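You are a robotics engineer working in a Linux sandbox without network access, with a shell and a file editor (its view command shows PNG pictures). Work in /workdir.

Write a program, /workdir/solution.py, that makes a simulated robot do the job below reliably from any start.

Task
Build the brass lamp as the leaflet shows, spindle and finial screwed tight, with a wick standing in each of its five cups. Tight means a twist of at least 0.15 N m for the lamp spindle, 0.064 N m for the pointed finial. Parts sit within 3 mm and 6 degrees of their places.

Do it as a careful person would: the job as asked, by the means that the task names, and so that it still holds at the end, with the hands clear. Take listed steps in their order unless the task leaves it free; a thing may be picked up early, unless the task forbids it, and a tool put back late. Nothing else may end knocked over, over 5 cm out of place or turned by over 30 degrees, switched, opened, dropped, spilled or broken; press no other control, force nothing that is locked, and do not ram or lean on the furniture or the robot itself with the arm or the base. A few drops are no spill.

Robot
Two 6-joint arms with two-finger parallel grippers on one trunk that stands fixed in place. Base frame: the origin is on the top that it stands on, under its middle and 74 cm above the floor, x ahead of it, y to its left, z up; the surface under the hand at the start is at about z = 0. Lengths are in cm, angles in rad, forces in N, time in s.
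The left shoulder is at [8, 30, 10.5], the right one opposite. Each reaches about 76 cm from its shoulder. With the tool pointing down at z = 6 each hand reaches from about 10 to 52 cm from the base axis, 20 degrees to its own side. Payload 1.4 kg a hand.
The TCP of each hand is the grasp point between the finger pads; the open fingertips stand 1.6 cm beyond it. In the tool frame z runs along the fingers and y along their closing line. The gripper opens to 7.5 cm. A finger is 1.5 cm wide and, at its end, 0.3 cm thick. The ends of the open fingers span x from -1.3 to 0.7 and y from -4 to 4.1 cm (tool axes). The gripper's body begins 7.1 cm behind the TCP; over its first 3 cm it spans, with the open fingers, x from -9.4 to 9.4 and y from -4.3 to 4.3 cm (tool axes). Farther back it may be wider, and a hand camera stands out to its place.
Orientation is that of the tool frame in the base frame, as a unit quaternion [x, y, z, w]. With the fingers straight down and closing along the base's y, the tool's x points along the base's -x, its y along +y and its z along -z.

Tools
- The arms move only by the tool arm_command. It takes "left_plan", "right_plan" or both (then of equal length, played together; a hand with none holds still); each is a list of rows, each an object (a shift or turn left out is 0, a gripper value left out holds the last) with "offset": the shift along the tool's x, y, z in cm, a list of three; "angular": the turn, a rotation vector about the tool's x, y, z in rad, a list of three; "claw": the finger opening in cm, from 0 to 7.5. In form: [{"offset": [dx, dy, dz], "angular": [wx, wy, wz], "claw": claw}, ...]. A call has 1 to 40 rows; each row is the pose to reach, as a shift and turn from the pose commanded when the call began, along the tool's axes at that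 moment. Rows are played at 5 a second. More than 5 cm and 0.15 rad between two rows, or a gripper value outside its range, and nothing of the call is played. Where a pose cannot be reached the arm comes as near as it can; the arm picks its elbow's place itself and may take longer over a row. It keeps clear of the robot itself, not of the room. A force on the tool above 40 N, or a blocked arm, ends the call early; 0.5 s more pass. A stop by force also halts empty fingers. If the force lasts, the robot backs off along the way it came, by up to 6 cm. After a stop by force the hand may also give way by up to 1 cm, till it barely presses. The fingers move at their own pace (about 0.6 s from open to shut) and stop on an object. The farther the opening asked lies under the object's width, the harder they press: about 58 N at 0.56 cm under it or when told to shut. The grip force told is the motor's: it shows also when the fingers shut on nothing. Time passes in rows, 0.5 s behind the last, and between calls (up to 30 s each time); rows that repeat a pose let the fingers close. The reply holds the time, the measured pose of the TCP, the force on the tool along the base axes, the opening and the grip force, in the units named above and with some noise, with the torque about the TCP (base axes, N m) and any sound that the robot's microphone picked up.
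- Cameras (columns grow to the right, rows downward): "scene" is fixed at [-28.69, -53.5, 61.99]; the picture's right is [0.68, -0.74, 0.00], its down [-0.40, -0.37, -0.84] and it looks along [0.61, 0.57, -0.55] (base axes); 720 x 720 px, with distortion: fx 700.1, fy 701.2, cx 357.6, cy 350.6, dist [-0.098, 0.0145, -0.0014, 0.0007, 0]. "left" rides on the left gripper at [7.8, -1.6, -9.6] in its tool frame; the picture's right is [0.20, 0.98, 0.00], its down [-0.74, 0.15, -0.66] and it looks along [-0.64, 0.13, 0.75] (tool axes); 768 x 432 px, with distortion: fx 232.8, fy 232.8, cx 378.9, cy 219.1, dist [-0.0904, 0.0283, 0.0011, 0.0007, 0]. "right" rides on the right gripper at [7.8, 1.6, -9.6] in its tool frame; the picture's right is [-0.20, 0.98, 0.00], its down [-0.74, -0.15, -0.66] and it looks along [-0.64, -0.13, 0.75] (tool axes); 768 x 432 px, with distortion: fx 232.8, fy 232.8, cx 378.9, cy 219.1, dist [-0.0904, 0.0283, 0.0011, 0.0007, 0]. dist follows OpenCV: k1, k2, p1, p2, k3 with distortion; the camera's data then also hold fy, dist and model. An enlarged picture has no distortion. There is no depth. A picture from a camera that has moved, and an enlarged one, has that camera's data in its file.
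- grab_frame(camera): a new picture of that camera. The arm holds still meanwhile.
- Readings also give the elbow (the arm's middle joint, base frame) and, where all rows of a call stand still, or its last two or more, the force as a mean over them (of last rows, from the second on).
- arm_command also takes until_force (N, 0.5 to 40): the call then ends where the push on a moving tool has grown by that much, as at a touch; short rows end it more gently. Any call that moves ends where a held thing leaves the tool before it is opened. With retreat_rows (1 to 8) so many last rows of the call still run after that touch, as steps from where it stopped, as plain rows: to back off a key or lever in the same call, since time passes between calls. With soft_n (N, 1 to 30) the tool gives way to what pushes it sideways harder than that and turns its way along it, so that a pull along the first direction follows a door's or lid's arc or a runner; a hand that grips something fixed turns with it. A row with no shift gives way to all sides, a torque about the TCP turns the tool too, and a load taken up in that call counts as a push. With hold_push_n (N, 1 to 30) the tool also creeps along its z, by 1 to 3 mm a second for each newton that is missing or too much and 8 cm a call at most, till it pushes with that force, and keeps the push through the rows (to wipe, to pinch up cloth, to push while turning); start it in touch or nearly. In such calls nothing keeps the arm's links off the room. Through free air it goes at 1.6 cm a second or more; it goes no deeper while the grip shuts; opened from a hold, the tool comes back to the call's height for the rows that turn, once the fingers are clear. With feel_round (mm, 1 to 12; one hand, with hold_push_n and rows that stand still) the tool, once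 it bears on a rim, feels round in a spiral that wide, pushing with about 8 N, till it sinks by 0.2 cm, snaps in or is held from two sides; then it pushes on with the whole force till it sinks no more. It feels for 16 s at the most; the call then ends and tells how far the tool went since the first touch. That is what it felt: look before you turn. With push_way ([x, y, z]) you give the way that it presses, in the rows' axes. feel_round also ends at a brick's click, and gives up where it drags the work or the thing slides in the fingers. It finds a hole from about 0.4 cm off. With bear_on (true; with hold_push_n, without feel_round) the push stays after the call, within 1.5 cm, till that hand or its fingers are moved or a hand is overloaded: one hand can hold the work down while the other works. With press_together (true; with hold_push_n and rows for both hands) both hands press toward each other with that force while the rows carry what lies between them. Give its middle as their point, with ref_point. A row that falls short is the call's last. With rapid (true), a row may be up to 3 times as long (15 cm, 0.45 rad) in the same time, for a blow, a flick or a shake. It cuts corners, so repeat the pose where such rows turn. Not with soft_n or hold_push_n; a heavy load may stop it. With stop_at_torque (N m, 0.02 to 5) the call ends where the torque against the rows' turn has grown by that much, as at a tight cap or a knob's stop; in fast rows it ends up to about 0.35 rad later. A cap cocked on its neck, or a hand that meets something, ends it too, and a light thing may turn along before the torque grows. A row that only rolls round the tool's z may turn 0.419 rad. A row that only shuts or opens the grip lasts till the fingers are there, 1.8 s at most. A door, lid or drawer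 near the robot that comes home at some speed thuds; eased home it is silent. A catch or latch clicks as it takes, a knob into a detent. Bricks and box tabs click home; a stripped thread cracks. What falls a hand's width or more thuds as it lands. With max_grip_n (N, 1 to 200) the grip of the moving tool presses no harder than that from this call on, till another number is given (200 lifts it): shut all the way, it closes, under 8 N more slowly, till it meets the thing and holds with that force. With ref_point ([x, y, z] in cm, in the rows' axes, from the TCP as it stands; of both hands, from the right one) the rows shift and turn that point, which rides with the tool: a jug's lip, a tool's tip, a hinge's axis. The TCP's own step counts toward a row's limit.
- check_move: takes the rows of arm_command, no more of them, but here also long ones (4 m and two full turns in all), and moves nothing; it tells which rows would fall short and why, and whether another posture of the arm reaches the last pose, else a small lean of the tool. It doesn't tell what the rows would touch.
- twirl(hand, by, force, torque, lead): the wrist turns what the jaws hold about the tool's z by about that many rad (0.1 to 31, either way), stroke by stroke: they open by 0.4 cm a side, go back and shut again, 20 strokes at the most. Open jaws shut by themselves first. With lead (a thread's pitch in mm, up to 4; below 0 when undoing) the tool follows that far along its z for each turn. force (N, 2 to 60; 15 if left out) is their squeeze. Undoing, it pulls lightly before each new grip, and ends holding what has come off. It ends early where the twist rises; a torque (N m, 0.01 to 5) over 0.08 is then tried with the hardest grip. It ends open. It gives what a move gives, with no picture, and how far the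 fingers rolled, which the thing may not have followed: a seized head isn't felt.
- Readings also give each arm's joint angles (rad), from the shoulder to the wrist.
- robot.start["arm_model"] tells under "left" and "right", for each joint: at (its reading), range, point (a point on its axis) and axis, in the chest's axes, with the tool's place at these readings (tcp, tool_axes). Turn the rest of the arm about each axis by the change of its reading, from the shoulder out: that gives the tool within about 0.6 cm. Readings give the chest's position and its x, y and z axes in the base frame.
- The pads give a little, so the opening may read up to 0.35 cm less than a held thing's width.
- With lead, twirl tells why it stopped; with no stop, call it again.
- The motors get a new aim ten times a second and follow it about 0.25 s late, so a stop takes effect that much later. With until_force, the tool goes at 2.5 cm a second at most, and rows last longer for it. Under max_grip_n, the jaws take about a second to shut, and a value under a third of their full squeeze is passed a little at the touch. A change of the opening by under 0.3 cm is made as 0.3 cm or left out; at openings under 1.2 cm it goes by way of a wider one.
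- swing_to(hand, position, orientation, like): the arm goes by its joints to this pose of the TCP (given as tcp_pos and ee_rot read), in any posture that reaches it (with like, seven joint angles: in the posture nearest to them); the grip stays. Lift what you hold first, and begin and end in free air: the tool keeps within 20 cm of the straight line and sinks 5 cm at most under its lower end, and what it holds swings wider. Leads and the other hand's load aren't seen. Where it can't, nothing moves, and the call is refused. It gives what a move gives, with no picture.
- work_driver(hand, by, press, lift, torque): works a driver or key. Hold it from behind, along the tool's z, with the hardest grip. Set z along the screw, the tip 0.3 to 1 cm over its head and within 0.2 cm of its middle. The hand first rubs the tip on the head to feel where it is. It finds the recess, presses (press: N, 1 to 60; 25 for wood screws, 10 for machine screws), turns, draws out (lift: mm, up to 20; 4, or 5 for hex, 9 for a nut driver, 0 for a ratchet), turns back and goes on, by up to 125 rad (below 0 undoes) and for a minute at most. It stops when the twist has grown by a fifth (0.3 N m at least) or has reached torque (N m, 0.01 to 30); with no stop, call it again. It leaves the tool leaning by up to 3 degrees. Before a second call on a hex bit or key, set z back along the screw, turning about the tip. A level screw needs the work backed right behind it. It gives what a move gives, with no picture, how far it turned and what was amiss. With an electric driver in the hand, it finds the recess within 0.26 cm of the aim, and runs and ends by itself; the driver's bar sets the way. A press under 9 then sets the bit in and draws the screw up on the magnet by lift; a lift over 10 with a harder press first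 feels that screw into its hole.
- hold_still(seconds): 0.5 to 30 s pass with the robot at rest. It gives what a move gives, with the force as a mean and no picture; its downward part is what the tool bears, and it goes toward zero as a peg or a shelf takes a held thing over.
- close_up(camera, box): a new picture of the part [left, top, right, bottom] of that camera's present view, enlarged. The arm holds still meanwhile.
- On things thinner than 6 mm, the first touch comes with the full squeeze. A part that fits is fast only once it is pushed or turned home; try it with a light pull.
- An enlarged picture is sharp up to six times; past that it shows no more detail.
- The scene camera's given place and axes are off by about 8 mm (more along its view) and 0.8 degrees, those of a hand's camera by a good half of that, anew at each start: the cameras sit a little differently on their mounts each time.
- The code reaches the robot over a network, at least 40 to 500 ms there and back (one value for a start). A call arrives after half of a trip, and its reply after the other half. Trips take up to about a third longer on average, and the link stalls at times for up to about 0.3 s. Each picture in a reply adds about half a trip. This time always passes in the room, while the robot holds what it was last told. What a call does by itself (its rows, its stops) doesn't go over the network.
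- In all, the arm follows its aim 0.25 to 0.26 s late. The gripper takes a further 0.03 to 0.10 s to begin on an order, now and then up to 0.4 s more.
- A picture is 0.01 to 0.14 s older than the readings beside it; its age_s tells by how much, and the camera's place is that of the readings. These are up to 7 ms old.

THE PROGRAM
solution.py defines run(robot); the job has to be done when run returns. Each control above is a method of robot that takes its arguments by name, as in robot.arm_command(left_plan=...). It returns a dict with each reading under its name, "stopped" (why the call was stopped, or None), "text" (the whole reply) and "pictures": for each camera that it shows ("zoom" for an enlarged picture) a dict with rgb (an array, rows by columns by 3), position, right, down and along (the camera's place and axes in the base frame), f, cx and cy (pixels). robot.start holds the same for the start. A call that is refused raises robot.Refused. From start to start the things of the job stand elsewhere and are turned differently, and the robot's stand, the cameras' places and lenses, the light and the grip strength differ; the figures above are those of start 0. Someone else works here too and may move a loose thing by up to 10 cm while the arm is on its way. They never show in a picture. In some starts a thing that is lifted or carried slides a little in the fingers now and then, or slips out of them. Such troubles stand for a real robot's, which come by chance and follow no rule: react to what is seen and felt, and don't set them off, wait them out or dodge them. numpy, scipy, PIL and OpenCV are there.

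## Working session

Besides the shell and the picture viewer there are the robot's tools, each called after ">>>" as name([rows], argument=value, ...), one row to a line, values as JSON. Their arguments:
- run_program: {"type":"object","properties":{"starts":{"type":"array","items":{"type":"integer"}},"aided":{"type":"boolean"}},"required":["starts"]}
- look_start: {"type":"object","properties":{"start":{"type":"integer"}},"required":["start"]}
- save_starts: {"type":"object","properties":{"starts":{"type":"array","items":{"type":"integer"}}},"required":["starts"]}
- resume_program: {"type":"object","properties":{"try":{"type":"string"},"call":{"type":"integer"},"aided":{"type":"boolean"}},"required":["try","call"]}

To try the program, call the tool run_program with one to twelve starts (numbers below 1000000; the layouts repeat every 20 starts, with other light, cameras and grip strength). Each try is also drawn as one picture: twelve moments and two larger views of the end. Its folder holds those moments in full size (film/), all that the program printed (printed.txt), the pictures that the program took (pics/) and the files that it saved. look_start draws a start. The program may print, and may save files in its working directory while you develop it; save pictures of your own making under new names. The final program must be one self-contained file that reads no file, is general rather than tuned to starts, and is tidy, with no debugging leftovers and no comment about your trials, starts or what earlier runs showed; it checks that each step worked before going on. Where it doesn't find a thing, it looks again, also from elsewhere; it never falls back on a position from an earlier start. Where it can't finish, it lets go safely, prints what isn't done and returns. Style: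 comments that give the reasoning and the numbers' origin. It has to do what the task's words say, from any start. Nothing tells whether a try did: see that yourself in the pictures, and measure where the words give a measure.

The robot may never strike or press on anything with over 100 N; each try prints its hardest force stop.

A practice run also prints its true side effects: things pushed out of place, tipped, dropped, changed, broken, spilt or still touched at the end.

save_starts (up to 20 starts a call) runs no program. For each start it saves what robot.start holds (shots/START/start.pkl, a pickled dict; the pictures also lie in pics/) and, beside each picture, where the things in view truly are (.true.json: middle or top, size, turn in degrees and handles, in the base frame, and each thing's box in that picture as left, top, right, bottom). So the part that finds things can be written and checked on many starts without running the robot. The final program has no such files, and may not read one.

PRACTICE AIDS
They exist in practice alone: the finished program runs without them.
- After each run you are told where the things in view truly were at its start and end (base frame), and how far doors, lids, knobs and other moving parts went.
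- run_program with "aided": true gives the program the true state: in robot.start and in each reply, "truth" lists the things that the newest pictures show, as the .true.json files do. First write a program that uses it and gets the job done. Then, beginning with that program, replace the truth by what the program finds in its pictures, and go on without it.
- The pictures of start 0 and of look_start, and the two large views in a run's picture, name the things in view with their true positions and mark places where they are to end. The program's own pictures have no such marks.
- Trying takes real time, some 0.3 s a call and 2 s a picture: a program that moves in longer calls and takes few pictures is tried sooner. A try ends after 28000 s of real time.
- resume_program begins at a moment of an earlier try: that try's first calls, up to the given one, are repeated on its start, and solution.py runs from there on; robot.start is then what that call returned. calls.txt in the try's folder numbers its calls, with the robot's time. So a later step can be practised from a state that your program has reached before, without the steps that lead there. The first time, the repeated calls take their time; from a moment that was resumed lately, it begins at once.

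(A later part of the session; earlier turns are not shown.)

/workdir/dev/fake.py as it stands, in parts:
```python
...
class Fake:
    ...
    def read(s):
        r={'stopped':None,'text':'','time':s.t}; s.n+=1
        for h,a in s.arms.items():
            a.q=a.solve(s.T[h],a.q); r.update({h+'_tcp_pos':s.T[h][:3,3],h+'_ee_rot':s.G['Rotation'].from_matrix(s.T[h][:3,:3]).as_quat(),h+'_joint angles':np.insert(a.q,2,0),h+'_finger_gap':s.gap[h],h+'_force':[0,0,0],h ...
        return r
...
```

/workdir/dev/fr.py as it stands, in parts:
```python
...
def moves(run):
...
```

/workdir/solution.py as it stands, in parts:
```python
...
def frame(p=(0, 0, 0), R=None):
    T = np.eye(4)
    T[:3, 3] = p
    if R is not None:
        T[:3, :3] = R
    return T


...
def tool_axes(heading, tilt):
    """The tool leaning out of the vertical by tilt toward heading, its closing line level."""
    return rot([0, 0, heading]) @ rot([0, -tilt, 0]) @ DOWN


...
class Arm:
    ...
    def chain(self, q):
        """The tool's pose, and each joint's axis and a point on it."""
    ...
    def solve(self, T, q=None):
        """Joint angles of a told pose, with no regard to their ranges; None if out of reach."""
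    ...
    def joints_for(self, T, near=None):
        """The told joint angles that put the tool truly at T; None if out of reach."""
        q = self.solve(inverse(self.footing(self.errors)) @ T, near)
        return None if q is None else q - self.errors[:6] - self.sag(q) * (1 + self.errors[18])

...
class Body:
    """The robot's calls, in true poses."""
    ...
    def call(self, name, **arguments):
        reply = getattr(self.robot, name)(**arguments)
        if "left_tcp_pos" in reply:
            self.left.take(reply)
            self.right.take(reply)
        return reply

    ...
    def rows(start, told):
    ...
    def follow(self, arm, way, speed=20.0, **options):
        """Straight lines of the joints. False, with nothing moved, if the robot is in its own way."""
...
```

```bash
cd /workdir; cat runs/015_start3/notes.txt | cut -c1-220 | grep -v near | head -150
```

```text
125 170s SURVEYED 14
125 170s watch
132 195s grasp drip dish [ 8.15 46.  ]
134 195s place drip dish [ 0.08 -0.03  0.16 -0.  ] [0.98] [128]
136 198s place drip dish [0.09 0.05 0.01 0.  ] [0.81] [130]
143 206s hold drip dish [ 0.08  0.03 -0.06  0.    0.01 -0.   -0.  ] [0.68] [128] 2.15
146 210s hold drip dish [ 0.02 -0.01 -0.04  0.    0.   -0.   -0.01] [0.9] [130] 2.15
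149 212s lamp drip dish [ 0.01 -0.   -0.01  0.    0.   -0.    0.   -0.01 -0.07  0.    0.    0.06 -0.09 -0.03] [0.92 0.83 0.09 0.82] [130  32 146  28]
154 218s sink [-0.08  0.12 -0.05] [ 0.7 -0.9 -0.9]
155 220s sink [-0.09  0.06  0.06] [ 0.7 -0.5 -0.6]
156 221s sink [ 0.03  0.12 -0.42] [ 1.6 -2.3 -0.8]
157 221s hold drip dish [-0.01  0.    0.   -0.   -0.    0.    0.  ] [0.93] [130] 2.15
158 223s sink [-0.11 -0.    0.  ] [ 0.7 -1.4 -1.6]
159 224s sink [-0.08 -0.08  0.26] [-0.2 -0.5 -0.8]
160 226s sink [-0.06 -0.03 -0.15] [-0.8  1.8 -2.1]
161 228s sink [0.05 0.05 0.15] [-0.4 -0.4 -0.8]
162 230s sink [ 0.03  0.02 -0.01] [-0.1 -1.  -0.3]
162 230s low 4.15
165 233s lamp drip dish [-0.06  0.01 -0.05  0.    0.    0.05  0.01  0.22  0.    0.    0.    0.  ] [0.98 0.84 0.91] [76 21 11]
165 233s seated drip dish (array([-0.06,  0.01, -0.05]), 0.373923255276292)
200 253s grasp bell piece [-64.95  46.  ]
202 253s place bell piece [ 0.05 -0.01  0.21  0.  ] [0.99] [127]
204 256s place bell piece [ 0.01 -0.07  0.02  0.01] [0.88] [115]
211 264s hold bell piece [ 0.24  0.05  0.07 -0.    0.03  0.   -0.01] [0.8] [79] 2.12
213 268s watch
217 273s hold bell piece [ 0.02 -0.01 -0.07 -0.   -0.    0.   -0.  ] [0.81] [112] 2.12
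220 275s lamp bell piece [-0.01 -0.    0.02 -0.   -0.    0.   -0.02  0.09  0.14  0.16  0.01  0.2  -0.    0.12] [0.82 0.97 1.   0.82] [111  33 125  29]
225 281s sink [-0.    0.01  0.26] [ 0.7 -2.  -0.1]
226 283s sink [ 0.29 -0.34  0.5 ] [ 0.9 -1.3  2.3]
227 285s sink [ 0.09 -0.18  0.03] [-0.6 -0.1 -2.4]
228 285s hold bell piece [-0.01 -0.01 -0.01  0.    0.19 -0.    0.  ] [0.91] [119] 2.11
229 287s sink [-0.17  0.01 -0.  ] [ 2.7 -2.3 -0.2]
230 289s sink [-0.15 -0.08  0.04] [-0.1 -0.7 -0.7]
231 290s sink [-0.05  0.02 -0.08] [ 0.5 -2.2  0.1]
232 292s sink [-0.05 -0.01  0.06] [ 0.2 -1.2 -0.5]
233 294s sink [ 0.02  0.01 -0.  ] [-0.9 -2.2 -0.2]
234 296s sink [ 0.05 -0.06  0.  ] [-1.6  1.6  2.7]
234 296s low 0.15
237 299s lamp bell piece [-0.02  0.03  0.02  0.04  0.04  0.01 -0.27  0.15  0.03  0.    0.    0.  ] [0.8  0.08 1.   0.82] [71 14  5 68]
237 299s seated bell piece (array([-0.02,  0.03,  0.02]), 2.991186590750158)
241 304s grasp vase piece [-19.02  34.  ]
243 304s place vase piece [ 0.08  0.04  0.12 -0.  ] [0.88] [133]
245 307s place vase piece [-0.12 -0.13  0.03 -0.03] [0.82] [140]
252 315s hold vase piece [ 0.04  0.   -0.12  0.    0.01 -0.   -0.  ] [0.81] [127] 3.17
255 318s hold vase piece [ 0.01 -0.01  0.    0.01  0.03 -0.   -0.  ] [0.74] [131] 3.17
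258 320s lamp vase piece [-0.04  0.01  0.03 -0.   -0.04  0.   -0.01 -0.25  0.25  0.18 -0.   -0.02  0.1   0.17] [0.82 0.94 0.96 0.77] [126  48  79  35]
263 326s sink [-0.13  0.08 -0.08] [ 2.  -2.2 -0.5]
264 327s sink [-0.03  0.18 -0.09] [ 1.4 -3.   0.2]
265 328s sink [-0.08  0.09  0.14] [ 0.8 -0.7 -0.3]
266 328s hold vase piece [ 0.03 -0.   -0.03 -0.   -0.    0.    0.01] [0.78] [127] 3.17
267 330s sink [-0.1   0.03 -0.24] [ 1.2 -1.9 -1.6]
268 332s sink [-0.05  0.03 -0.02] [ 1.3 -1.2 -1. ]
269 334s sink [-0.04  0.01  0.07] [ 1.3 -1.7  0.2]
270 335s sink [ 0.01 -0.02  0.11] [-0.4  0.1 -0.2]
270 335s low 2.35
273 339s lamp vase piece [ 0.07 -0.05  0.02  0.   -0.    0.08 -0.04  0.17 -0.01  0.    0.    0.  ] [0.81 0.72 1.   0.63] [98  9 53  2]
273 339s seated vase piece (array([ 0.07, -0.05,  0.02]), 0.17437492552755834)
273 339s watch
280 347s grasp fluted ball [40.41 34.  ]
282 347s place fluted ball [0.04 0.17 0.11 0.02] [0.79] [127]
284 350s place fluted ball [-0.01 -0.05  0.09  0.02] [0.64] [127]
291 359s hold fluted ball [-0.03  0.05 -0.05  0.    0.12 -0.    0.02] [0.67] [103] 3.06
294 363s hold fluted ball [-0.24 -0.01  0.28  0.01  0.01 -0.01  0.01] [0.64] [97] 3.02
297 365s lamp fluted ball [ 0.16 -0.   -0.2  -0.    0.02  0.    0.    0.14 -0.2   0.04 -0.02  0.08 -0.23  0.05] [0.67 0.93 0.66 0.74] [101  71  85  53]
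302 371s sink [ 0.06 -0.02  0.36] [-0.3  0.2  4.4]
303 373s sink [ 0.33 -0.23  0.53] [-0.6  0.9  6.6]
304 375s sink [ 0.53 -0.63  0.53] [ 0.1 -1.2  6.3]
305 375s hold fluted ball [-0.13 -0.01 -0.01 -0.01  0.19  0.01 -0.01] [0.56] [82] 3.02
305 375s blocked
307 377s hold fluted ball [ 0.02  0.    0.01 -0.01  0.01  0.01  0.  ] [0.47] [96] 3.00
310 379s lamp fluted ball [ 0.06 -0.02 -0.04 -0.    0.03  0.    0.02  0.23  0.01  0.16 -0.02  0.15 -0.42  0.18] [0.59 0.75 0.58 0.84] [98 55 87 56]
315 384s sink [-0.03 -0.02  0.14] [ 0.9 -0.5  0.9]
316 385s sink [-0.12 -0.13  0.03] [ 0.4 -0.9  0.3]
317 386s sink [ 0.02 -0.04 -0.01] [-1.6 -1.8  0.3]
318 386s hold fluted ball [-0.08  0.03  0.05 -0.   -0.03  0.   -0.01] [0.51] [95] 3.00
319 389s sink [-0.03 -0.1   0.28] [-0.7 -0.1  0.3]
320 391s sink [-0.01 -0.09  0.16] [-2.5  0.4  2.5]
321 392s sink [ 0.07 -0.03  0.02] [ 0.9 -0.3  0.1]
321 392s low 0.15
324 396s lamp fluted ball [ 0.04  0.01  0.02 -0.01 -0.01 -0.32  0.07  0.14  0.03  0.    0.    0.  ] [0.95 1.   0.92] [83  6 87]
324 396s seated fluted ball (array([0.04, 0.01, 0.02]), 0.6221897195579081)
328 401s grasp wide ring [15.88 34.  ]
330 401s place wide ring [0.   0.06 0.19 0.01] [0.99] [129]
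332 404s place wide ring [-0.03 -0.17  0.02 -0.01] [0.89] [133]
339 412s hold wide ring [ 0.31  0.04  0.37 -0.01  0.06  0.01 -0.  ] [0.58] [113] 4.78
342 416s hold wide ring [ 0.01  0.    0.02  0.    0.01 -0.   -0.01] [0.71] [113] 4.78
345 418s lamp wide ring [-0.02  0.01  0.03  0.   -0.   -0.   -0.01 -0.05  0.05  0.11 -0.06 -0.07 -0.09  0.1 ] [0.71 0.94 0.44 0.82] [111  67 116  79]
350 424s sink [0.08 0.04 0.24] [ 0.5 -1.2 -0.5]
351 425s sink [-0.11  0.02 -0.14] [ 0.6 -1.   0.4]
352 426s sink [-0.05  0.06 -0.12] [ 0.9 -0.9 -0.4]
353 426s hold wide ring [-0.01 -0.01 -0.    0.   -0.   -0.   -0.01] [0.66] [112] 4.78
354 428s sink [-0.04  0.03  0.03] [ 1.5 -1.7 -1.1]
355 430s sink [-0.03  0.02  0.06] [ 1.3 -1.2 -0.5]
356 432s sink [-0.03 -0.04  0.02] [ 1.  -0.5  0.8]
356 432s low 0.15
359 435s lamp wide ring [-0.04  0.01  0.11 -0.   -0.01  0.09  0.02  0.04  0.01  0.    0.    0.  ] [0.63 0.94 0.58 0.38] [92 18 43 37]
359 435s seated wide ring (array([-0.04,  0.01,  0.11]), 0.3504126170858365)
363 440s grasp lotus piece [-11.97  34.  ]
365 440s place lotus piece [ 0.08  0.01  0.1  -0.03] [0.7] [128]
367 443s place lotus piece [-0.02 -0.08  0.03 -0.  ] [0.75] [132]
373 450s hold lotus piece [ 0.06  0.04 -0.05  0.01 -0.   -0.01 -0.02] [0.66] [120] 4.00
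376 454s hold lotus piece [-0.02 -0.01  0.03 -0.01 -0.01  0.01 -0.02] [0.83] [121] 4.00
379 456s lamp lotus piece [ 0.01 -0.01 -0.03 -0.    0.01  0.   -0.02  0.08  0.15  0.1  -0.03  0.1   0.06  0.08] [0.92 0.92 0.88 0.81] [120  91 119  85]
384 461s sink [-0.04  0.02  0.21] [ 0.9 -1.1  0.3]
385 463s sink [-0.11 -0.02 -0.18] [ 0.6 -1.6 -0.8]
386 464s sink [-0.1   0.04 -0.08] [ 1.3 -2.  -0.6]
387 464s hold lotus piece [ 0.02 -0.01 -0.   -0.   -0.01  0.    0.  ] [0.86] [120] 4.00
388 466s sink [-0.1  -0.    0.04] [ 0.6 -1.2 -0.9]
389 467s sink [-0.07  0.01  0.08] [ 1.1 -1.2  0. ]
389 467s low 0.15
392 471s lamp lotus piece [-0.04  0.09 -0.01 -0.   -0.02 -0.11 -0.11  0.14  0.02  0.    0.    0.  ] [0.79 0.95 0.2  0.92] [75 37 30 72]
392 471s seated lotus piece (array([-0.04,  0.09, -0.01]), 0.9634996955358983)
392 471s watch
399 480s grasp five-cup oil dish [-1.57 34.  ]
401 480s place five-cup oil dish [ 0.11 -0.1  -0.1  -0.  ] [0.92] [162]
403 483s place five-cup oil dish [ 0.12  0.02  0.01 -0.  ] [0.9] [149]
408 490s hold five-cup oil dish [ 0.1  -0.   -0.08  0.   -0.   -0.    0.01] [0.91] [149] 2.15
411 494s hold five-cup oil dish [ 0.03 -0.01  0.03  0.    0.   -0.    0.06] [0.95] [143] 2.13
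414 496s lamp five-cup oil dish [ 0.02  0.   -0.01 -0.    0.    0.    0.   -0.03 -0.19  0.05  0.06 -0.13  0.02 -0.1 ] [0.93 0.6  0.88 0.78] [138  53 154 120]
417 500s sink [0.05 0.01 0.35] [ 1.6  0.1 -1.3]
418 502s sink [ 0.01 -0.01 -0.03] [ 0.7  0.9 -1.9]
419 503s sink [ 0.08 -0.   -0.12] [ 1.6  2.5 -0.7]
420 503s hold five-cup oil dish [-0.02 -0.    0.01  0.   -0.   -0.   -0.  ] [0.98] [123] 2.13
421 504s sink [0.   0.04 0.01] [ 1.8  2.4 -1.1]
421 504s low 0.15
424 508s lamp five-cup oil dish [ 0.03 -0.04 -0.03 -0.   -0.01 -0.03  0.06  0.04  0.    0.    0.    0.  ] [0.98 0.87 0.95 1.  ] [116 105  51   2]
424 508s seated five-cup oil dish (array([ 0.03, -0.04, -0.03]), 0.38716006637495576)
424 508s watch
431 516s grasp lamp spindle [35.14 38.  ]
433 516s place lamp spindle [ 0.09 -0.02  0.02 -0.01] [0.98] [134]
435 518s place lamp spindle [ 0.08  0.01 -0.05 -0.02] [0.96] [138]
442 527s hold lamp spindle [-0.04 -0.   -0.01 -0.    0.06  0.    0.05] [0.98] [100] 2.44
445 530s hold lamp spindle [ 0.02  0.   -0.02 -0.    0.01  0.    0.02] [0.97] [100] 2.44
448 532s lamp lamp spindle [-0.1  -0.    0.08  0.   -0.05 -0.    0.01 -0.04  0.08  0.05  0.05 -0.15  0.09 -0.02] [0.92 0.99 0.97 0.84] [ 86  78  65 106]
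453 538s sink [-0.1  -0.23 -0.01] [2.3 1.6 0.7]
454 539s sink [-0.08 -0.02  0.06] [ 1.1  1.7 -0.2]
455 540s sink [-0.06  0.04  0.08] [0.2 2.2 0.7]
456 540s sink [-0.01 -0.01 -0.09] [0.3 0.3 4. ]
457 541s sink [-0.   -0.01  0.1 ] [-0.2  0.6  3.9]
458 542s sink [0.04 0.03 0.26] [-1.9 -0.7  6.8]
460 542s lamp lamp spindle [-0.   -0.01  0.01  0.    0.02 -0.    0.01  0.15  0.04 -0.06 -0.02 -0.12  0.16 -0.08] [1.   0.97 0.98 0.86] [ 72 120  41 119]
460 542s entered [-0.06 -0.03  0.74]
460 542s sweep [ 46.   111.33 -11.85  48.2 ]
466 560s stroke 7.00 [-0.03  0.    0.03] [ 1.3 -2.   0.1] 0.02 2.47
472 575s stroke 7.00 [-0.06  0.   -0.  ] [ 2.5 -3.2 -0.3] 0.05 2.43
477 589s stroke 7.00 [-0.03 -0.01 -0.02] [ 2.7 -3.5 -0.1] 0.04 2.44
483 603s stroke 7.00 [-0.05 -0.01 -0.03] [ 0.1 -2.6 -0.4] 0.11 2.47
488 617s stroke 7.00 [-0.08  0.   -0.02] [ 1.6 -2.8 -0.5] 0.03 2.44
490 618s lamp lamp spindle [-0.06  0.04 -0.19  0.    0.01  0.07 -0.15  0.05 -0.    0.    0.    0.  ] [1.   0.   0.22 0.85] [ 22   0   9 106]
490 618s gap 0.54 (array([-0.06,  0.04,  0.34]), 0.7997217383279187)
```

```bash
cd /workdir; for f in env.py rec.py tr.py fr.py mont.py sub.py load.py; do echo "## $f"; cat dev/$f; done; ls runs/015_start3 | head -80 | tr '\n' ' '
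```

```text
## env.py
import glob,sys
for _f in sorted(glob.glob('/workdir/src/*.py')): exec(compile(open(_f).read(),_f,'exec'))
np.set_printoptions(precision=3,suppress=True,linewidth=170)
## rec.py
exec(open('/workdir/dev/env.py').read())
import pickle,time,sys,json,os
sys.path.insert(0,'/workdir/dev')
import load
from mont import mont
class Rec:
    class Refused(Exception): pass
    def __init__(s,run):
        s.start=pickle.load(open(f'/workdir/runs/{run}/start.pkl','rb'))
        for c,p in s.start['pictures'].items(): p['rgb']=cv2.imread(f'/workdir/runs/{run}/pics/000_{c}.png')[:,:,::-1]
        s.frames=load.frames(run); s.log=pickle.load(open(f'/workdir/runs/{run}/log.pkl','rb'))
        T={}
        for r in [s.start]+[l[2] for l in s.log]:
            for t in r.get('truth') or []: T.setdefault((t['name'],tuple(np.round(t['centre'][:2]))),t)
        s.truth=list(T.values())
def recview(b,f):
    arm=b.left if f['cam']=='left' else b.right
    b.left.take(f['read']); b.right.take(f['read'])
    v=b.view(arm,dict(f['pic'],rgb=cv2.imread(f['file'])[:,:,::-1])); v.file=f['file']; v.zoom=f['zoom']; v.truth=f['truth']; return v
def drawv(v,things,col=(0,255,0),im=None,r=10):
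    im=v.rgb[:,:,::-1].astype(np.uint8).copy() if im is None else im
    for t in things:
        C=inverse(v.pose)@t.pose; p,n=outline(t.shape,C,v,200)
        if len(p):
            for u in v.pixels(flatten(apply(C,p))): cv2.circle(im,tuple((u*16).astype(int).tolist()),r,col,-1,cv2.LINE_AA,4)
    return im
def compare(b,truth,lamp=True):
    P=[];Q=[];names=[]
    for t in b.loose+[Thing(FOOT,b.foot)]:
        name=getattr(t.shape,'name','lamp foot'); c=[np.array(u['centre'][:2]) for u in truth if u['name']==name]
        if not c: continue
        P.append(t.place[:2]); Q.append(min(c,key=lambda c:norm(c-t.place[:2]))); names.append(name)
    P,Q=np.array(P),np.array(Q); k=np.array(['oil' not in n for n in names])&(np.linalg.norm(P-Q,axis=1)<3.5)
    a,c=P[k].mean(0),Q[k].mean(0); u,_,v=np.linalg.svd((P[k]-a).T@(Q[k]-c)); e=np.linalg.norm((P-a)@u@v+c-Q,axis=1)
    return 'n %d rms %.2f max %.2f %s shift %s'%(len(P),np.sqrt((e[k]**2).mean()),e[['oil' not in n for n in names]].max(),names[np.argmax(e*np.array(['oil' not in n for n in names]))],(a-c).round(1))
## tr.py
import pickle,sys,numpy as np
run,name=sys.argv[1],sys.argv[2]; a,b=map(int,sys.argv[3:5]) if len(sys.argv)>3 else (0,9999)
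L=pickle.load(open(f'/workdir/runs/{run}/log.pkl','rb')); last=None
for i,l in enumerate(L[a:b],a+1):
    t=[(u['centre'],u['yaw'],u['tilt']) for u in l[2].get('truth') or [] if name in u['name']]
    if t and t!=last: print(i,l[0],l[2].get('time'),t,l[2].get('left_tcp_pos'),l[2].get('left_finger_gap'),l[2].get('right_tcp_pos'),l[2].get('right_finger_gap')); last=t
## fr.py
exec(open('/workdir/dev/rec.py').read())
def moves(run):
    r=Rec(run); arms={s:Arm(s,r.start) for s in('left','right')}; aim={s:a.home.copy() for s,a in arms.items()}; out={s:[] for s in arms}
    qs={s:a.q.copy() for s,a in arms.items()}
    for i,(name,k,rep,pics) in enumerate(r.log):
        if name=='arm_command':
            for s,a in arms.items():
                rows=k.get(s+'_plan'); before=qs[s]; a.take(rep); qs[s]=a.solve(a.told,a.q)
                if rows and 'offset' in rows[-1]:
                    P=[aim[s]@frame(w['offset'],rot(w['angular'])) for w in rows]; old=aim[s]; aim[s]=a.told.copy() if rep['stopped'] else P[-1]
                    qc=a.solve(aim[s],a.q); prev=a.solve(([old]+P)[max(len(P)-4,0)],a.q)
                    out[s].append(dict(i=i+1,qc=qc,q=qs[s],before=before,last=qc-prev,n=len(rows),t=rep['time'],stopped=rep['stopped'],later=None,gap=a.gap,F=a.force,arm=a))
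                elif out[s] and out[s][-1]['later'] is None: out[s][-1]['later']=qs[s]
        elif name=='hold_still':
            for s,a in arms.items():
                a.take(rep); qs[s]=a.solve(a.told,a.q)
                if out[s]: out[s][-1]['later']=qs[s]
        for c,p in pics.items():
            s=k['camera']; a=arms[s]; qs[s]=a.solve(camera_frame(p)@inverse(a.told_mount),qs[s])
            if out[s]: out[s][-1]['later']=qs[s]
    return out
if __name__=='__main__':
    np.set_printoptions(precision=1,suppress=True,linewidth=200,formatter={'float':'{:6.1f}'.format})
    o=moves(sys.argv[1])[sys.argv[2]]
    for m in o:
        if int(sys.argv[3])<=m['i']<=int(sys.argv[4]): print('%3d n%2d'%(m['i'],m['n']),'moved',np.clip(1e3*(m['q']-m['before']),-99,99),'resid',1e3*(m['qc']-m['q']),'creep',None if m['later'] is None else 1e3*(m['later']-m['q']))
## mont.py
import sys,cv2,numpy as np
def mont(ims,cols,w=None,out='/tmp/m.png'):
    ims=[cv2.imread(i) if isinstance(i,str) else i for i in ims]
    if w: ims=[cv2.resize(i,(w,int(i.shape[0]*w/i.shape[1])),interpolation=cv2.INTER_AREA) for i in ims]
    H=max(i.shape[0] for i in ims); W=max(i.shape[1] for i in ims)
    rows=(len(ims)+cols-1)//cols; M=np.zeros((rows*H,cols*W,3),np.uint8)
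    for k,i in enumerate(ims): M[k//cols*H:k//cols*H+i.shape[0],k%cols*W:k%cols*W+i.shape[1]]=i
    cv2.imwrite(out,M)
if __name__=='__main__': mont(sys.argv[3:],int(sys.argv[1]),int(sys.argv[2]))
## sub.py
def sub(p,*pairs):
    p='/workdir/'+p; s=open(p).read()
    for a,b in zip(pairs[::2],pairs[1::2]):
        assert a in s,(p,a)
        s=s.replace(a,b)
    open(p,'w').write(s)
def cut(p,a,b,new):
    p='/workdir/'+p; s=open(p).read(); i=s.index(a); j=s.index(b,i) if b else len(s)
    open(p,'w').write(s[:i]+new+s[j:])
## load.py
import pickle,glob,json,numpy as np,cv2
from scipy.spatial.transform import Rotation as Rot
np.set_printoptions(precision=3,suppress=True,linewidth=170)
def frames(run):
    log=pickle.load(open(f'/workdir/runs/{run}/log.pkl','rb'))
    files=[f for f in sorted(glob.glob(f'/workdir/runs/{run}/pics/*.png'),key=lambda f:int(f.split('/')[-1].split('_')[0])) if '/000_' not in f]
    out=[];last=None;k=0
    for name,args,r,pics in log:
        if 'left_tcp_pos' in r: last=r
        for c,p in pics.items():
            out.append(dict(file=files[k],cam=args.get('camera'),pic=p,read=last,zoom=c=='zoom',truth=r.get('truth'))); k+=1
    assert k==len(files),(k,len(files))
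    return out
def camR(p): 
    R=np.array([p['right'],p['down'],p['along']]).T
    u,_,v=np.linalg.svd(R); return u@v
def undist(p,uv):
    K=np.array([[p['f'],0,p['cx']],[0,p.get('fy',p['f']),p['cy']],[0,0,1.]])
    return cv2.undistortPointsIter(np.asarray(uv,float).reshape(-1,1,2),K,np.array(p.get('dist',np.zeros(5)),float),None,None,(3,30,1e-9)).reshape(-1,2)
calls.txt film film.png fit_0149.jpg fit_0165.jpg fit_0220.jpg fit_0237.jpg fit_0258.jpg fit_0273.jpg fit_0297.jpg fit_0310.jpg fit_0324.jpg fit_0345.jpg fit_0359.jpg fit_0379.jpg fit_0392.jpg fit_0414.jpg fit_0424.jpg fit_0448.jpg fit_0460.jpg fit_0490.jpg fit_0519.jpg fit_0535.jpg fit_0577.jpg fit_0596.jpg fit_0606.jpg fit_0636.jpg fit_0664.jpg fit_0692.jpg fit_0719.jpg fit_0738.jpg log.pkl notes.txt pics printed.txt solution.py start.pkl 
```

```bash
cd /workdir; cat runs/015_start3/notes.txt | cut -c1-200 | grep -v near | tail -75; cat runs/015_start3/printed.txt; head -30 runs/015_start3/calls.txt
```

```text
494 631s stroke 7.00 [-0.06 -0.   -0.06] [ 1.8 -3.   0.7] 0.03 2.44
500 645s stroke 7.00 [-0.11  0.01  0.01] [ 1.6 -3.4 -0.2] 0.06 2.47
506 660s stroke 7.00 [-0.05  0.    0.02] [ 1.  -3.7 -0.4] 0.07 2.47
511 673s stroke 7.00 [-0.09  0.    0.08] [ 1.6 -3.3 -0.4] 0.08 2.44
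517 688s stroke 7.00 [-0.09  0.01 -0.06] [ 1.4 -3.  -0.5] 0.06 2.46
519 689s lamp lamp spindle [-0.06  0.02 -0.   -0.   -0.01  0.02  0.01  0.04 -0.    0.    0.    0.  ] [1.   0.   0.22 0.83] [ 20   0   9 105]
519 689s gap 0.13 (array([-0.06,  0.02,  0.13]), 0.726327028995383)
523 702s stroke 7.00 [-0.06 -0.03  0.08] [ 0.7 -3.5  0.6] 0.05 2.46
528 716s stroke 7.00 [-0.09  0.01  0.05] [ 1.4 -2.3  0.2] 0.11 2.44
533 729s stroke 7.00 [-0.13 -0.02 -0.01] [ 2.1 -2.7 -0.5] 0.08 2.46
535 731s lamp lamp spindle [-0.07  0.03  0.03  0.    0.   -0.01  0.02  0.06  0.    0.    0.    0.  ] [1.   0.   0.22 0.86] [ 15   0   9 104]
535 731s gap 0.00 (array([-0.07,  0.03,  0.03]), 0.13680493005450514)
539 743s stroke 18 [-0.15  0.01  0.03] [ 1.2 -3.1  0.1] 0.06 2.44
544 757s stroke 18 [-0.16  0.01 -0.1 ] [ 1.6 -2.5  0.1] 0.06 2.43
550 771s stroke 18 [-0.14  0.02 -0.04] [ 0.6 -2.5  0.7] 0.05 2.43
555 785s stroke 18 [-0.16  0.   -0.09] [ 0.6 -2.1 -0.2] 0.01 2.43
561 800s stroke 18 [-0.07  0.03 -0.07] [ 1.8 -3.8  0.5] 0.18 2.44
567 810s stroke 24 [-0.14 -0.   -0.11] [-1.5 -1.8  0.2] 0.35 2.44
573 819s stroke 24 [-0.17 -0.01 -0.1 ] [-1.  -2.6 -0.4] 0.29 2.44
574 820s tight lamp spindle 0.06 [np.float64(0.295), np.float64(0.235)]
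577 822s lamp lamp spindle [-0.06  0.03  0.02 -0.    0.   -0.15  0.18  0.01 -0.04 -0.13  0.18 -0.05] [1.   0.   0.62 0.96 0.96 0.   0.16 0.86] [ 99   0  14 106  95   0  10 121]
577 822s seated lamp spindle (array([-0.06,  0.03,  0.02]), 0.1284848732919841)
581 828s grasp pointed finial [27.5 42. ]
583 828s place pointed finial [ 0.09  0.1  -0.02  0.01] [0.98] [125]
585 832s place pointed finial [ 0.12  0.01 -0.05  0.04] [0.99] [126]
590 838s hold pointed finial [ 0.07 -0.01 -0.1   0.    0.    0.   -0.01] [0.97] [96] 2.43
593 842s hold pointed finial [-0.  0. -0.  0.  0.  0. -0.] [1.] [97] 2.43
596 844s lamp pointed finial [-0.04 -0.01  0.05 -0.    0.    0.   -0.01 -0.17 -0.07  0.04  0.01 -0.1  -0.02 -0.07] [1.   1.   0.89 0.96] [96 57 69 89]
601 849s sink [-0.11  0.03 -0.02] [1.9 2.  0.2]
602 850s sink [-0.01 -0.05 -0.07] [1.7 1.8 1.6]
603 851s sink [-0.07  0.03  0.12] [ 1.2 -0.2  4.2]
604 852s sink [ 0.04 -0.05  0.24] [ 0.8 -0.6  5.3]
606 852s lamp pointed finial [-0.01  0.    0.02 -0.    0.01  0.   -0.01  0.11 -0.04 -0.02  0.01 -0.   -0.03 -0.14] [1.   1.   0.91 0.95] [88 48 55 80]
606 852s entered [-0.01 -0.    0.63]
606 852s sweep [ 46.   102.84  -8.88  48.31]
613 869s stroke 7.00 [-0.03 -0.04 -0.07] [ 0.1 -2.1 -0.7] 0.07 2.48
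619 884s stroke 7.00 [-0.17 -0.03 -0.24] [ 2.3 -3.9 -0.2] 0.07 2.48
624 897s stroke 7.00 [-0.17 -0.04 -0.19] [ 1.9 -3.5 -0.3] 0.03 2.48
629 910s stroke 7.00 [-0.06 -0.07 -0.07] [ 1.4 -2.1 -0.3] 0.05 2.44
634 923s stroke 7.00 [-0.08 -0.04 -0.01] [ 0.3 -2.8 -1.2] 0.06 2.47
636 924s lamp pointed finial [-0.01 -0.01  0.02  0.02  0.01 -0.02  0.04  0.1   0.    0.    0.    0.  ] [0.92 0.   1.  ] [39  0 59]
636 924s gap 0.44 (array([-0.01, -0.01,  0.46]), 0.9856690734525929)
640 936s stroke 7.00 [-0.01 -0.06  0.01] [ 0.6 -3.  -0.7] 0.01 2.48
645 950s stroke 7.00 [-0.1  -0.04 -0.04] [ 0.7 -2.9  0.2] 0.05 2.46
651 964s stroke 7.00 [-0.13 -0.02 -0.1 ] [ 2.2 -3.4  0.3] 0.07 2.46
656 977s stroke 7.00 [-0.11 -0.04 -0.12] [ 1.7 -2.9 -0.9] 0.00 2.46
662 991s stroke 7.00 [-0.03 -0.03  0.02] [ 0.9 -3.2 -0.6] 0.02 2.50
664 993s lamp pointed finial [-0.01 -0.02  0.01  0.02  0.01 -0.02  0.01  0.11 -0.    0.    0.    0.  ] [0.97 0.   1.  ] [40  0 59]
664 993s gap 0.31 (array([-0.01, -0.02,  0.32]), 1.0966568526482787)
668 1005s stroke 7.00 [-0.14 -0.03  0.01] [ 1.7 -2.2  0.2] 0.04 2.44
674 1019s stroke 7.00 [-0.07 -0.02 -0.18] [ 0.2 -2.4 -0.2] 0.03 2.48
679 1032s stroke 7.00 [-0.17 -0.06 -0.1 ] [ 2.2 -3.3 -0.5] 0.04 2.47
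684 1046s stroke 7.00 [-0.1  -0.03  0.04] [ 2.  -3.5  0.1] 0.02 2.50
690 1060s stroke 7.00 [-0.16 -0.05  0.11] [ 2.1 -1.3  1. ] 0.02 2.43
692 1062s lamp pointed finial [ 0.   -0.01  0.01  0.    0.01 -0.02  0.01  0.11  0.    0.    0.    0.  ] [0.93 0.   1.  ] [30  0 59]
692 1062s gap 0.16 (array([ 0.  , -0.01,  0.17]), 0.4798179617828907)
696 1074s stroke 7.00 [-0.11 -0.03 -0.05] [ 0.7 -2.7  0.1] 0.01 2.50
701 1087s stroke 7.00 [-0.07 -0.08 -0.  ] [ 0.4 -2.1  1. ] 0.06 2.46
707 1102s stroke 7.00 [-0.18 -0.04 -0.28] [ 0.4 -3.5 -0.6] 0.05 2.48
712 1115s stroke 7.00 [-0.04 -0.06  0.02] [ 1.8 -2.3 -0.8] 0.03 2.46
717 1128s stroke 7.00 [ 0.03 -0.05  0.03] [ 1.5 -2.7 -0.1] 0.05 2.47
719 1130s lamp pointed finial [ 0.01 -0.01  0.   -0.   -0.   -0.01  0.01  0.1   0.01  0.    0.    0.  ] [1. 0. 1.] [31  0 59]
719 1130s gap 0.01 (array([ 0.01, -0.01,  0.02]), 0.27388426278113864)
723 1142s stroke 12 [ 0.11 -0.05  0.06] [ 1.9 -3.4 -3.8] 0.14 2.48
728 1151s stroke 15 [0.16 0.22 0.12] [ 1.8 -1.8  0.5] 0.22 2.43
734 1160s stroke 15 [0.2  0.2  0.11] [ 1.7 -1.2 -0.8] 0.22 2.43
735 1162s tight pointed finial 0.05 [np.float64(0.16999999999999998), np.float64(0.16999999999999998)]
738 1164s lamp pointed finial [-0.    0.    0.02  0.    0.   -0.11 -0.06  0.03  0.   -0.19  0.05 -0.04] [1. 0. 1. 1. 0. 1.] [103   0  39 103   0  59]
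738 1164s seated pointed finial (array([-0.  ,  0.  ,  0.02]), 0.3039557323755937)
738 1164s watch
745 1179s grasp ghee wick [-68.17  34.  ]
747 1179s place ghee wick [ 0.01 -0.2   0.05  0.03] [0.69] [134]
749 1182s place ghee wick [-0.   -0.14 -0.06 -0.02] [0.29] [136]
749 1182s TROUBLE the ghee wick is not where it was
750 1184s search [ 24.32 -15.9 ] ['ghee wick']
749 1182s TROUBLE the ghee wick is not where it was
Not done: the left arm finds no way to [22.7 39.1 21. ]
calls 752 sim 1192 real 2105 cpu 76
1 0.1 s check_move
2 1.2 s arm_command
3 1.4 s grab_frame
4 1.8 s check_move
5 5.1 s arm_command
6 5.3 s grab_frame
7 5.6 s check_move
8 7.6 s arm_command
9 7.8 s grab_frame
10 8.1 s check_move
11 10.6 s arm_command
12 10.8 s grab_frame
13 11.1 s check_move
14 13.4 s arm_command
15 13.6 s grab_frame
16 13.9 s check_move
17 16.6 s arm_command
18 16.8 s grab_frame
19 17.1 s check_move
20 18.2 s arm_command
21 18.4 s grab_frame
22 18.7 s check_move
23 22.0 s arm_command
24 22.2 s grab_frame
25 22.5 s check_move
26 24.4 s arm_command
27 24.6 s grab_frame
28 24.9 s check_move
29 27.4 s arm_command
30 27.6 s grab_frame
```

View /workdir/runs/015_start3/film.png

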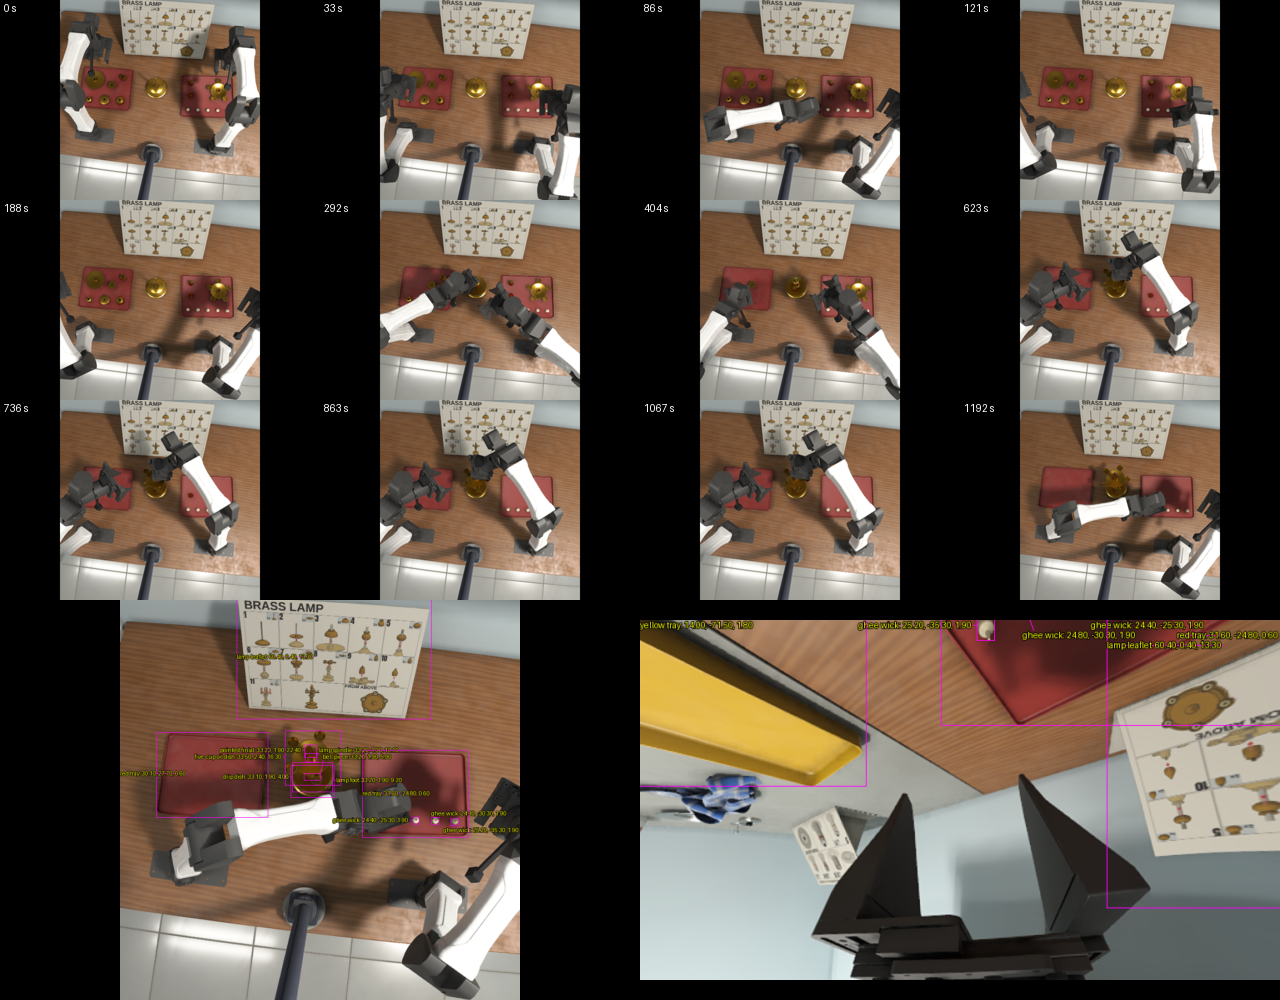

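```bash
cd /workdir; ls -v runs/015_start3/pics/*.png | tail -4; python3 dev/mont.py 2 768 $(ls -v runs/015_start3/pics/*.png | tail -4); python3 dev/tr.py 015_start3 wick 740 760 | cut -c1-400
```

```text
runs/015_start3/pics/797_zoom.png
runs/015_start3/pics/805_left.png
runs/015_start3/pics/806_zoom.png
runs/015_start3/pics/808_zoom.png
741 arm_command 1173.3 [([23.6, -15.4, 1.9], 94.0, 0), ([24.0, -20.3, 1.9], 94.0, 0), ([24.4, -25.3, 1.9], 94.0, 0), ([24.8, -30.3, 1.9], 94.0, 0)] [27.87, 14.09, 26.23] 7.5 [9.25, -13.05, 24.28] 7.5
746 grab_frame None [([23.6, -15.4, 1.9], 94.0, 0), ([24.0, -20.3, 1.9], 94.0, 0), ([24.4, -25.3, 1.9], 94.0, 0), ([24.8, -30.3, 1.9], 94.0, 0), ([25.2, -35.3, 1.9], 94.0, 0)] None None None None
```

View /tmp/m.png

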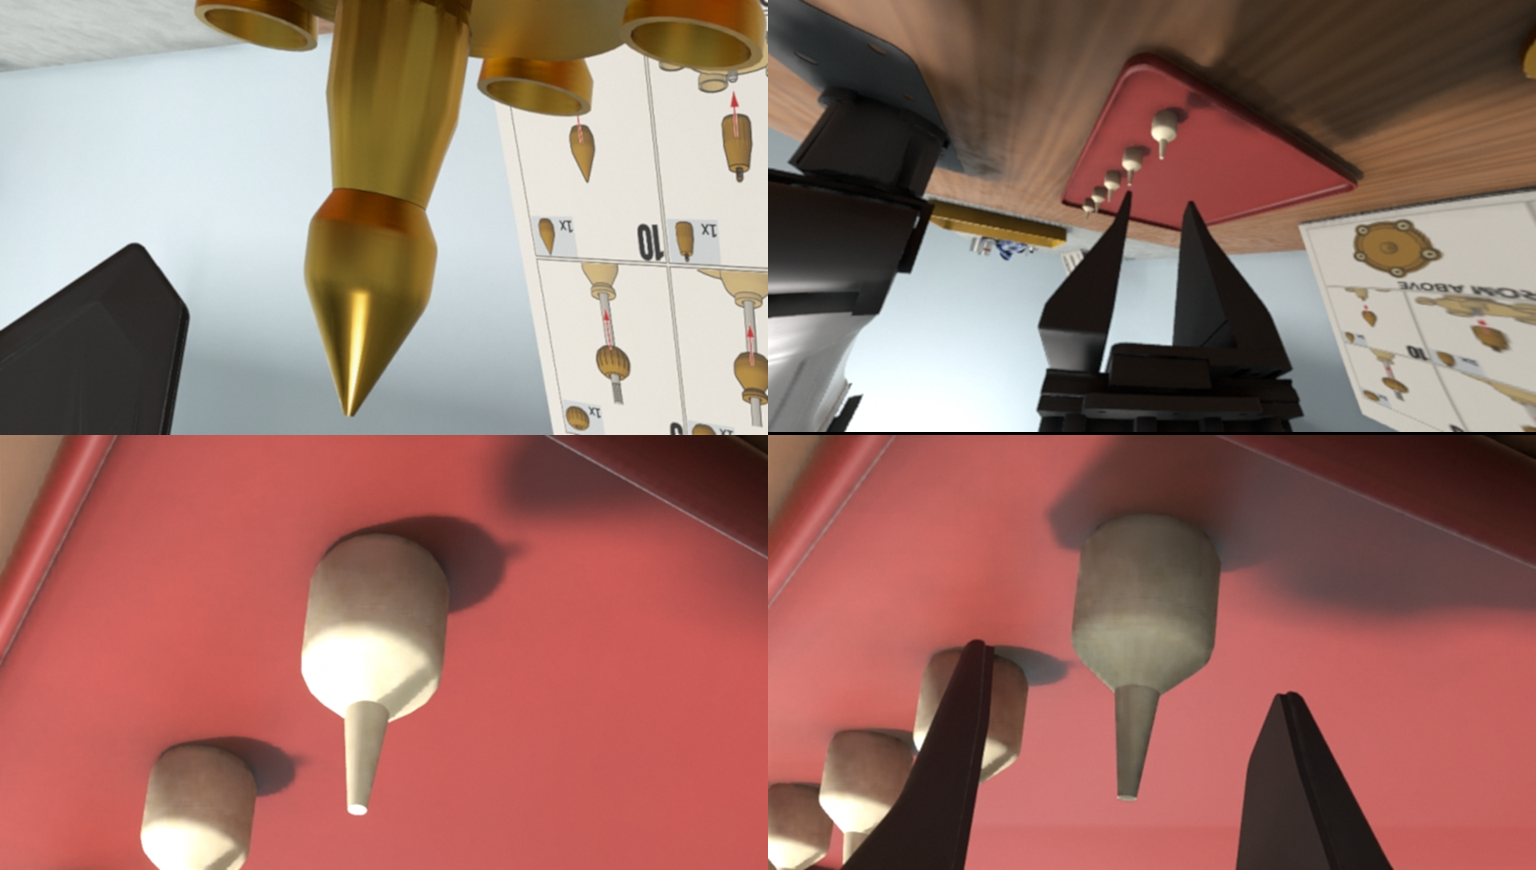

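```bash
cd /workdir; export OMP_NUM_THREADS=1; cat > dev/fr2.py <<'E'
__name__='x'
exec(open('/workdir/dev/fr.py').read())
np.set_printoptions(precision=1,suppress=True,linewidth=200,formatter={'float':'{:5.1f}'.format})
for run in sorted(os.listdir('/workdir/runs')):
    if run[:3] not in('014','015'): continue
    o=moves(run)
    for s in o:
        R=[[] for _ in range(6)]
        for m in o[s]:
            if m['i']<130 and m['later'] is not None and m['n']>5:
                for j in range(6):
                    if abs(m['last'][j])>0.01: R[j].append((np.sign(m['last'][j]),1e3*(m['qc']-m['later'])[j]))
        R=[np.array(r) for r in R]
        pos=np.array([np.median(r[r[:,0]>0,1]) for r in R]); neg=np.array([np.median(r[r[:,0]<0,1]) for r in R])
        print(run,s[0],'delta',(pos-neg)/2,'b',(pos+neg)/2,'mad',np.array([np.median(np.abs(r[:,1]-np.where(r[:,0]>0,p,n))) for r,p,n in zip(R,pos,neg)]))
E
python3 dev/fr2.py 2>&1 | tail -22
```

```text
014_start1 l delta [  3.4   0.5   3.1  10.1   9.6  14.3] b [ -0.7  -0.3   1.5   0.8  -1.0  -2.8] mad [  2.8   1.7   1.1   1.5   0.7   4.0]
014_start1 r delta [  1.2   1.3   0.8   7.8  10.3  11.4] b [  0.6   0.7  -0.5  -1.3   1.4   1.6] mad [  1.2   1.8   2.1   1.7   2.4   1.5]
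014_start13 l delta [  3.8   1.1   1.5   7.2  10.8  10.9] b [ -0.9   0.2  -0.1   0.6   0.4  -2.9] mad [  2.3   0.9   1.9   1.6   2.5   3.2]
014_start13 r delta [  1.0   2.0   2.3   7.8   8.3  13.0] b [  0.0   1.3  -0.9   1.0  -0.4   1.6] mad [  1.1   1.1   1.3   0.5   0.6   0.8]
014_start15 l delta [  0.8   3.9   2.7   4.8   8.1  13.9] b [  0.7   0.2  -0.1   0.2  -0.5   2.6] mad [  2.2   2.9   1.9   4.0   3.4   4.0]
014_start15 r delta [  0.4   0.6   2.1   9.5   8.3  11.4] b [ -1.9   0.1  -0.2   1.4  -1.8  -2.0] mad [  2.9   1.1   0.4   0.3   1.3   2.0]
014_start18 l delta [  1.8   1.2   0.5   6.0   8.4  11.9] b [ -2.4  -0.4   0.1   1.3   0.3  -5.0] mad [  1.7   2.7   1.4   0.6   0.5   1.2]
014_start18 r delta [ -2.2   2.1   2.4   7.6   7.6  12.4] b [ -3.2  -0.7  -0.2  -1.0  -1.8   1.1] mad [  1.5   1.8   0.7   0.9   2.3   1.3]
014_start4 l delta [  2.8   2.7   3.4   8.1  10.4   9.2] b [  0.1   0.3   2.3  -2.9   1.3   0.4] mad [  1.6   2.0   3.4   2.5   1.1   3.0]
014_start4 r delta [ -0.9  -0.3  -1.6   5.9   9.1  11.0] b [ -1.4  -0.8   0.6  -1.2  -0.2  -0.3] mad [  1.7   1.8   0.9   2.1   0.8   2.2]
014_start6 l delta [  2.7   2.1   2.4   7.9  10.6  13.5] b [ -2.1   0.5   2.4  -0.6  -0.7  -2.0] mad [  3.3   3.5   1.9   3.0   3.0   2.2]
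014_start6 r delta [  0.7   3.9   2.0   8.4   9.0   9.6] b [ -1.0   0.8  -1.9   3.2  -2.3  -1.9] mad [  1.0   1.4   2.6   1.3   2.0   1.7]
015_start0 l delta [  0.3   1.5   2.5   8.4   9.0  13.1] b [ -2.4  -2.8   4.1  -1.5   0.3   0.2] mad [  2.3   2.5   4.1   1.1   1.8   1.9]
015_start0 r delta [  1.4   3.1   1.9   7.5  10.2   9.1] b [  2.9   1.3  -2.2  -0.0   0.7   2.2] mad [  1.9   4.1   2.7   1.8   0.6   1.6]
015_start10 l delta [  0.3   3.5   1.3   7.1  10.2  12.6] b [ -2.2  -2.4   3.5  -2.0   0.1   0.5] mad [  1.1   2.5   2.7   0.6   1.5   3.0]
015_start10 r delta [ -0.4   1.8   2.2   8.4   8.6  10.5] b [  1.4   0.9  -1.0  -0.4   0.8   1.5] mad [  2.2   2.9   4.1   1.7   1.9   2.9]
015_start13 l delta [  1.8   3.7   2.6   8.1   8.5  11.0] b [ -1.6  -1.9   0.2   0.6  -1.2  -1.0] mad [  2.3   1.0   1.2   1.4   2.2   1.7]
015_start13 r delta [  1.8   1.2   3.5   6.9   9.3   9.6] b [  0.8  -0.3   0.1   0.4  -0.0   0.6] mad [  2.6   1.6   1.4   1.5   1.3   3.2]
015_start3 l delta [  1.2   3.8   3.7   6.0   9.4   7.5] b [  0.6   0.1  -1.7   3.5  -0.6   1.9] mad [  1.6   1.1   1.8   3.9   1.2   2.9]
015_start3 r delta [  2.1   1.3   1.6   8.4   7.6   9.6] b [  1.0  -0.8  -0.1  -2.3   0.1   1.6] mad [  2.0   2.0   1.3   1.6   3.4   1.4]
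```

```bash
cd /workdir; cat > dev/e20.py <<'E'
def run(robot):
    b=Body(robot); arms=(b.left,b.right); out=[]
    for a in arms:
        b.follow(a,[a.q,a.joints_for(frame([30,19*a.sign,24],tool_axes(-0.7*a.sign,0.7)))])
    cmd={a:a.solve(a.aim,a.q) for a in arms}
    def step(d,n,tag,ramp=1):
        plans={}
        for a in arms:
            T=[a.chain(cmd[a]+d*(k+1)/ramp)[0] for k in range(ramp)]
            cmd[a]=cmd[a]+d
            plans[a.side+'_plan']=b.rows(a.aim,T+[T[-1]]*n); a.aim=T[-1]
        b.call('arm_command',**plans)
        out.append((tag,[(cmd[a].copy(),a.solve(a.told,a.q),a.q.copy()) for a in arms]))
    def rest(tag):
        b.call('hold_still',seconds=1.0); out.append((tag,[(cmd[a].copy(),a.solve(a.told,a.q),a.q.copy()) for a in arms]))
    rest('rest'); rest('rest')
    s=np.array([1.5,1.5,1.5,0,0,0])*1e-3
    for sg in [1]*7+[-1]*10+[1]*6: step(sg*s,2,'big')
    rest('rest')
    s=np.array([0,0,0,4,4,4])*1e-3
    for sg in [1]*8+[-1]*10: step(sg*s,2,'wrist')
    rest('rest')
    rng=np.random.default_rng(0)
    for k in range(14):
        step(np.r_[rng.normal(0,0.012,3),0,0,0],2,'rand',2); rest('rest')
    import pickle; pickle.dump(out,open('out.pkl','wb'))
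E
cat src/*.py dev/e20.py dev/logger.py > solution.py
```

```text
(no output)
```

>>> run_program(starts=[3], aided=true)

```text
start 3: the program ran to its end; ended at 111 s after 77 calls; force stops 0; side effects: none; picture: runs/016_start3/film.png
truly, at the start (base frame, cm): lamp foot middle [33.3, 1.9, 9.2], turned 37.0 degrees; drip dish middle [33.8, 34.3, 1.2], turned -88.0 degrees; bell piece middle [24.4, 19.5, 1.5], turned -88.0 degrees; vase piece middle [36.4, 19.5, 2.0], turned -88.0 degrees; fluted ball middle [23.0, 35.5, 1.4], turned -88.0 degrees; wide ring middle [23.9, 27.5, 1.0], turned -88.0 degrees; lotus piece middle [31.7, 24.6, 1.5], turned -88.0 degrees; five-cup oil dish middle [35.5, -30.3, 1.1], turned -86.0 degrees; ghee wick middle [23.6, -15.4, 1.9], turned 94.0 degrees; ghee wick middle [24.0, -20.3, 1.9], turned 94.0 degrees; ghee wick middle [24.4, -25.3, 1.9], turned 94.0 degrees; ghee wick middle [24.8, -30.3, 1.9], turned 94.0 degrees; ghee wick middle [25.2, -35.3, 1.9], turned 94.0 degrees; lamp spindle middle [37.4, -15.8, 2.6], turned 94.0 degrees; pointed finial middle [30.9, -16.3, 2.4], turned 94.0 degrees; red tray middle [31.6, -24.8, 0.6], turned -86.0 degrees
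truly, at the end (base frame, cm): lamp foot middle [33.3, 1.9, 9.2], turned 37.0 degrees; drip dish middle [33.8, 34.3, 1.2], turned -88.0 degrees; bell piece middle [24.4, 19.5, 1.5], turned -88.0 degrees; vase piece middle [36.4, 19.5, 2.0], turned -88.0 degrees; fluted ball middle [23.0, 35.5, 1.4], turned -88.0 degrees; wide ring middle [23.9, 27.5, 1.0], turned -88.0 degrees; lotus piece middle [31.7, 24.6, 1.5], turned -88.0 degrees; five-cup oil dish middle [35.5, -30.3, 1.1], turned -86.0 degrees; ghee wick middle [23.6, -15.4, 1.9], turned 94.0 degrees; ghee wick middle [24.0, -20.3, 1.9], turned 94.0 degrees; ghee wick middle [24.4, -25.3, 1.9], turned 94.0 degrees; ghee wick middle [24.8, -30.3, 1.9], turned 94.0 degrees; lamp spindle middle [37.4, -15.8, 2.6], turned 94.0 degrees; pointed finial middle [30.9, -16.3, 2.4], turned 94.0 degrees; red tray middle [31.6, -24.8, 0.6], turned -86.0 degrees; red tray middle [30.1, 27.7, 0.6], turned -88.0 degrees
calls 77 sim 111 real 62 cpu 1
```

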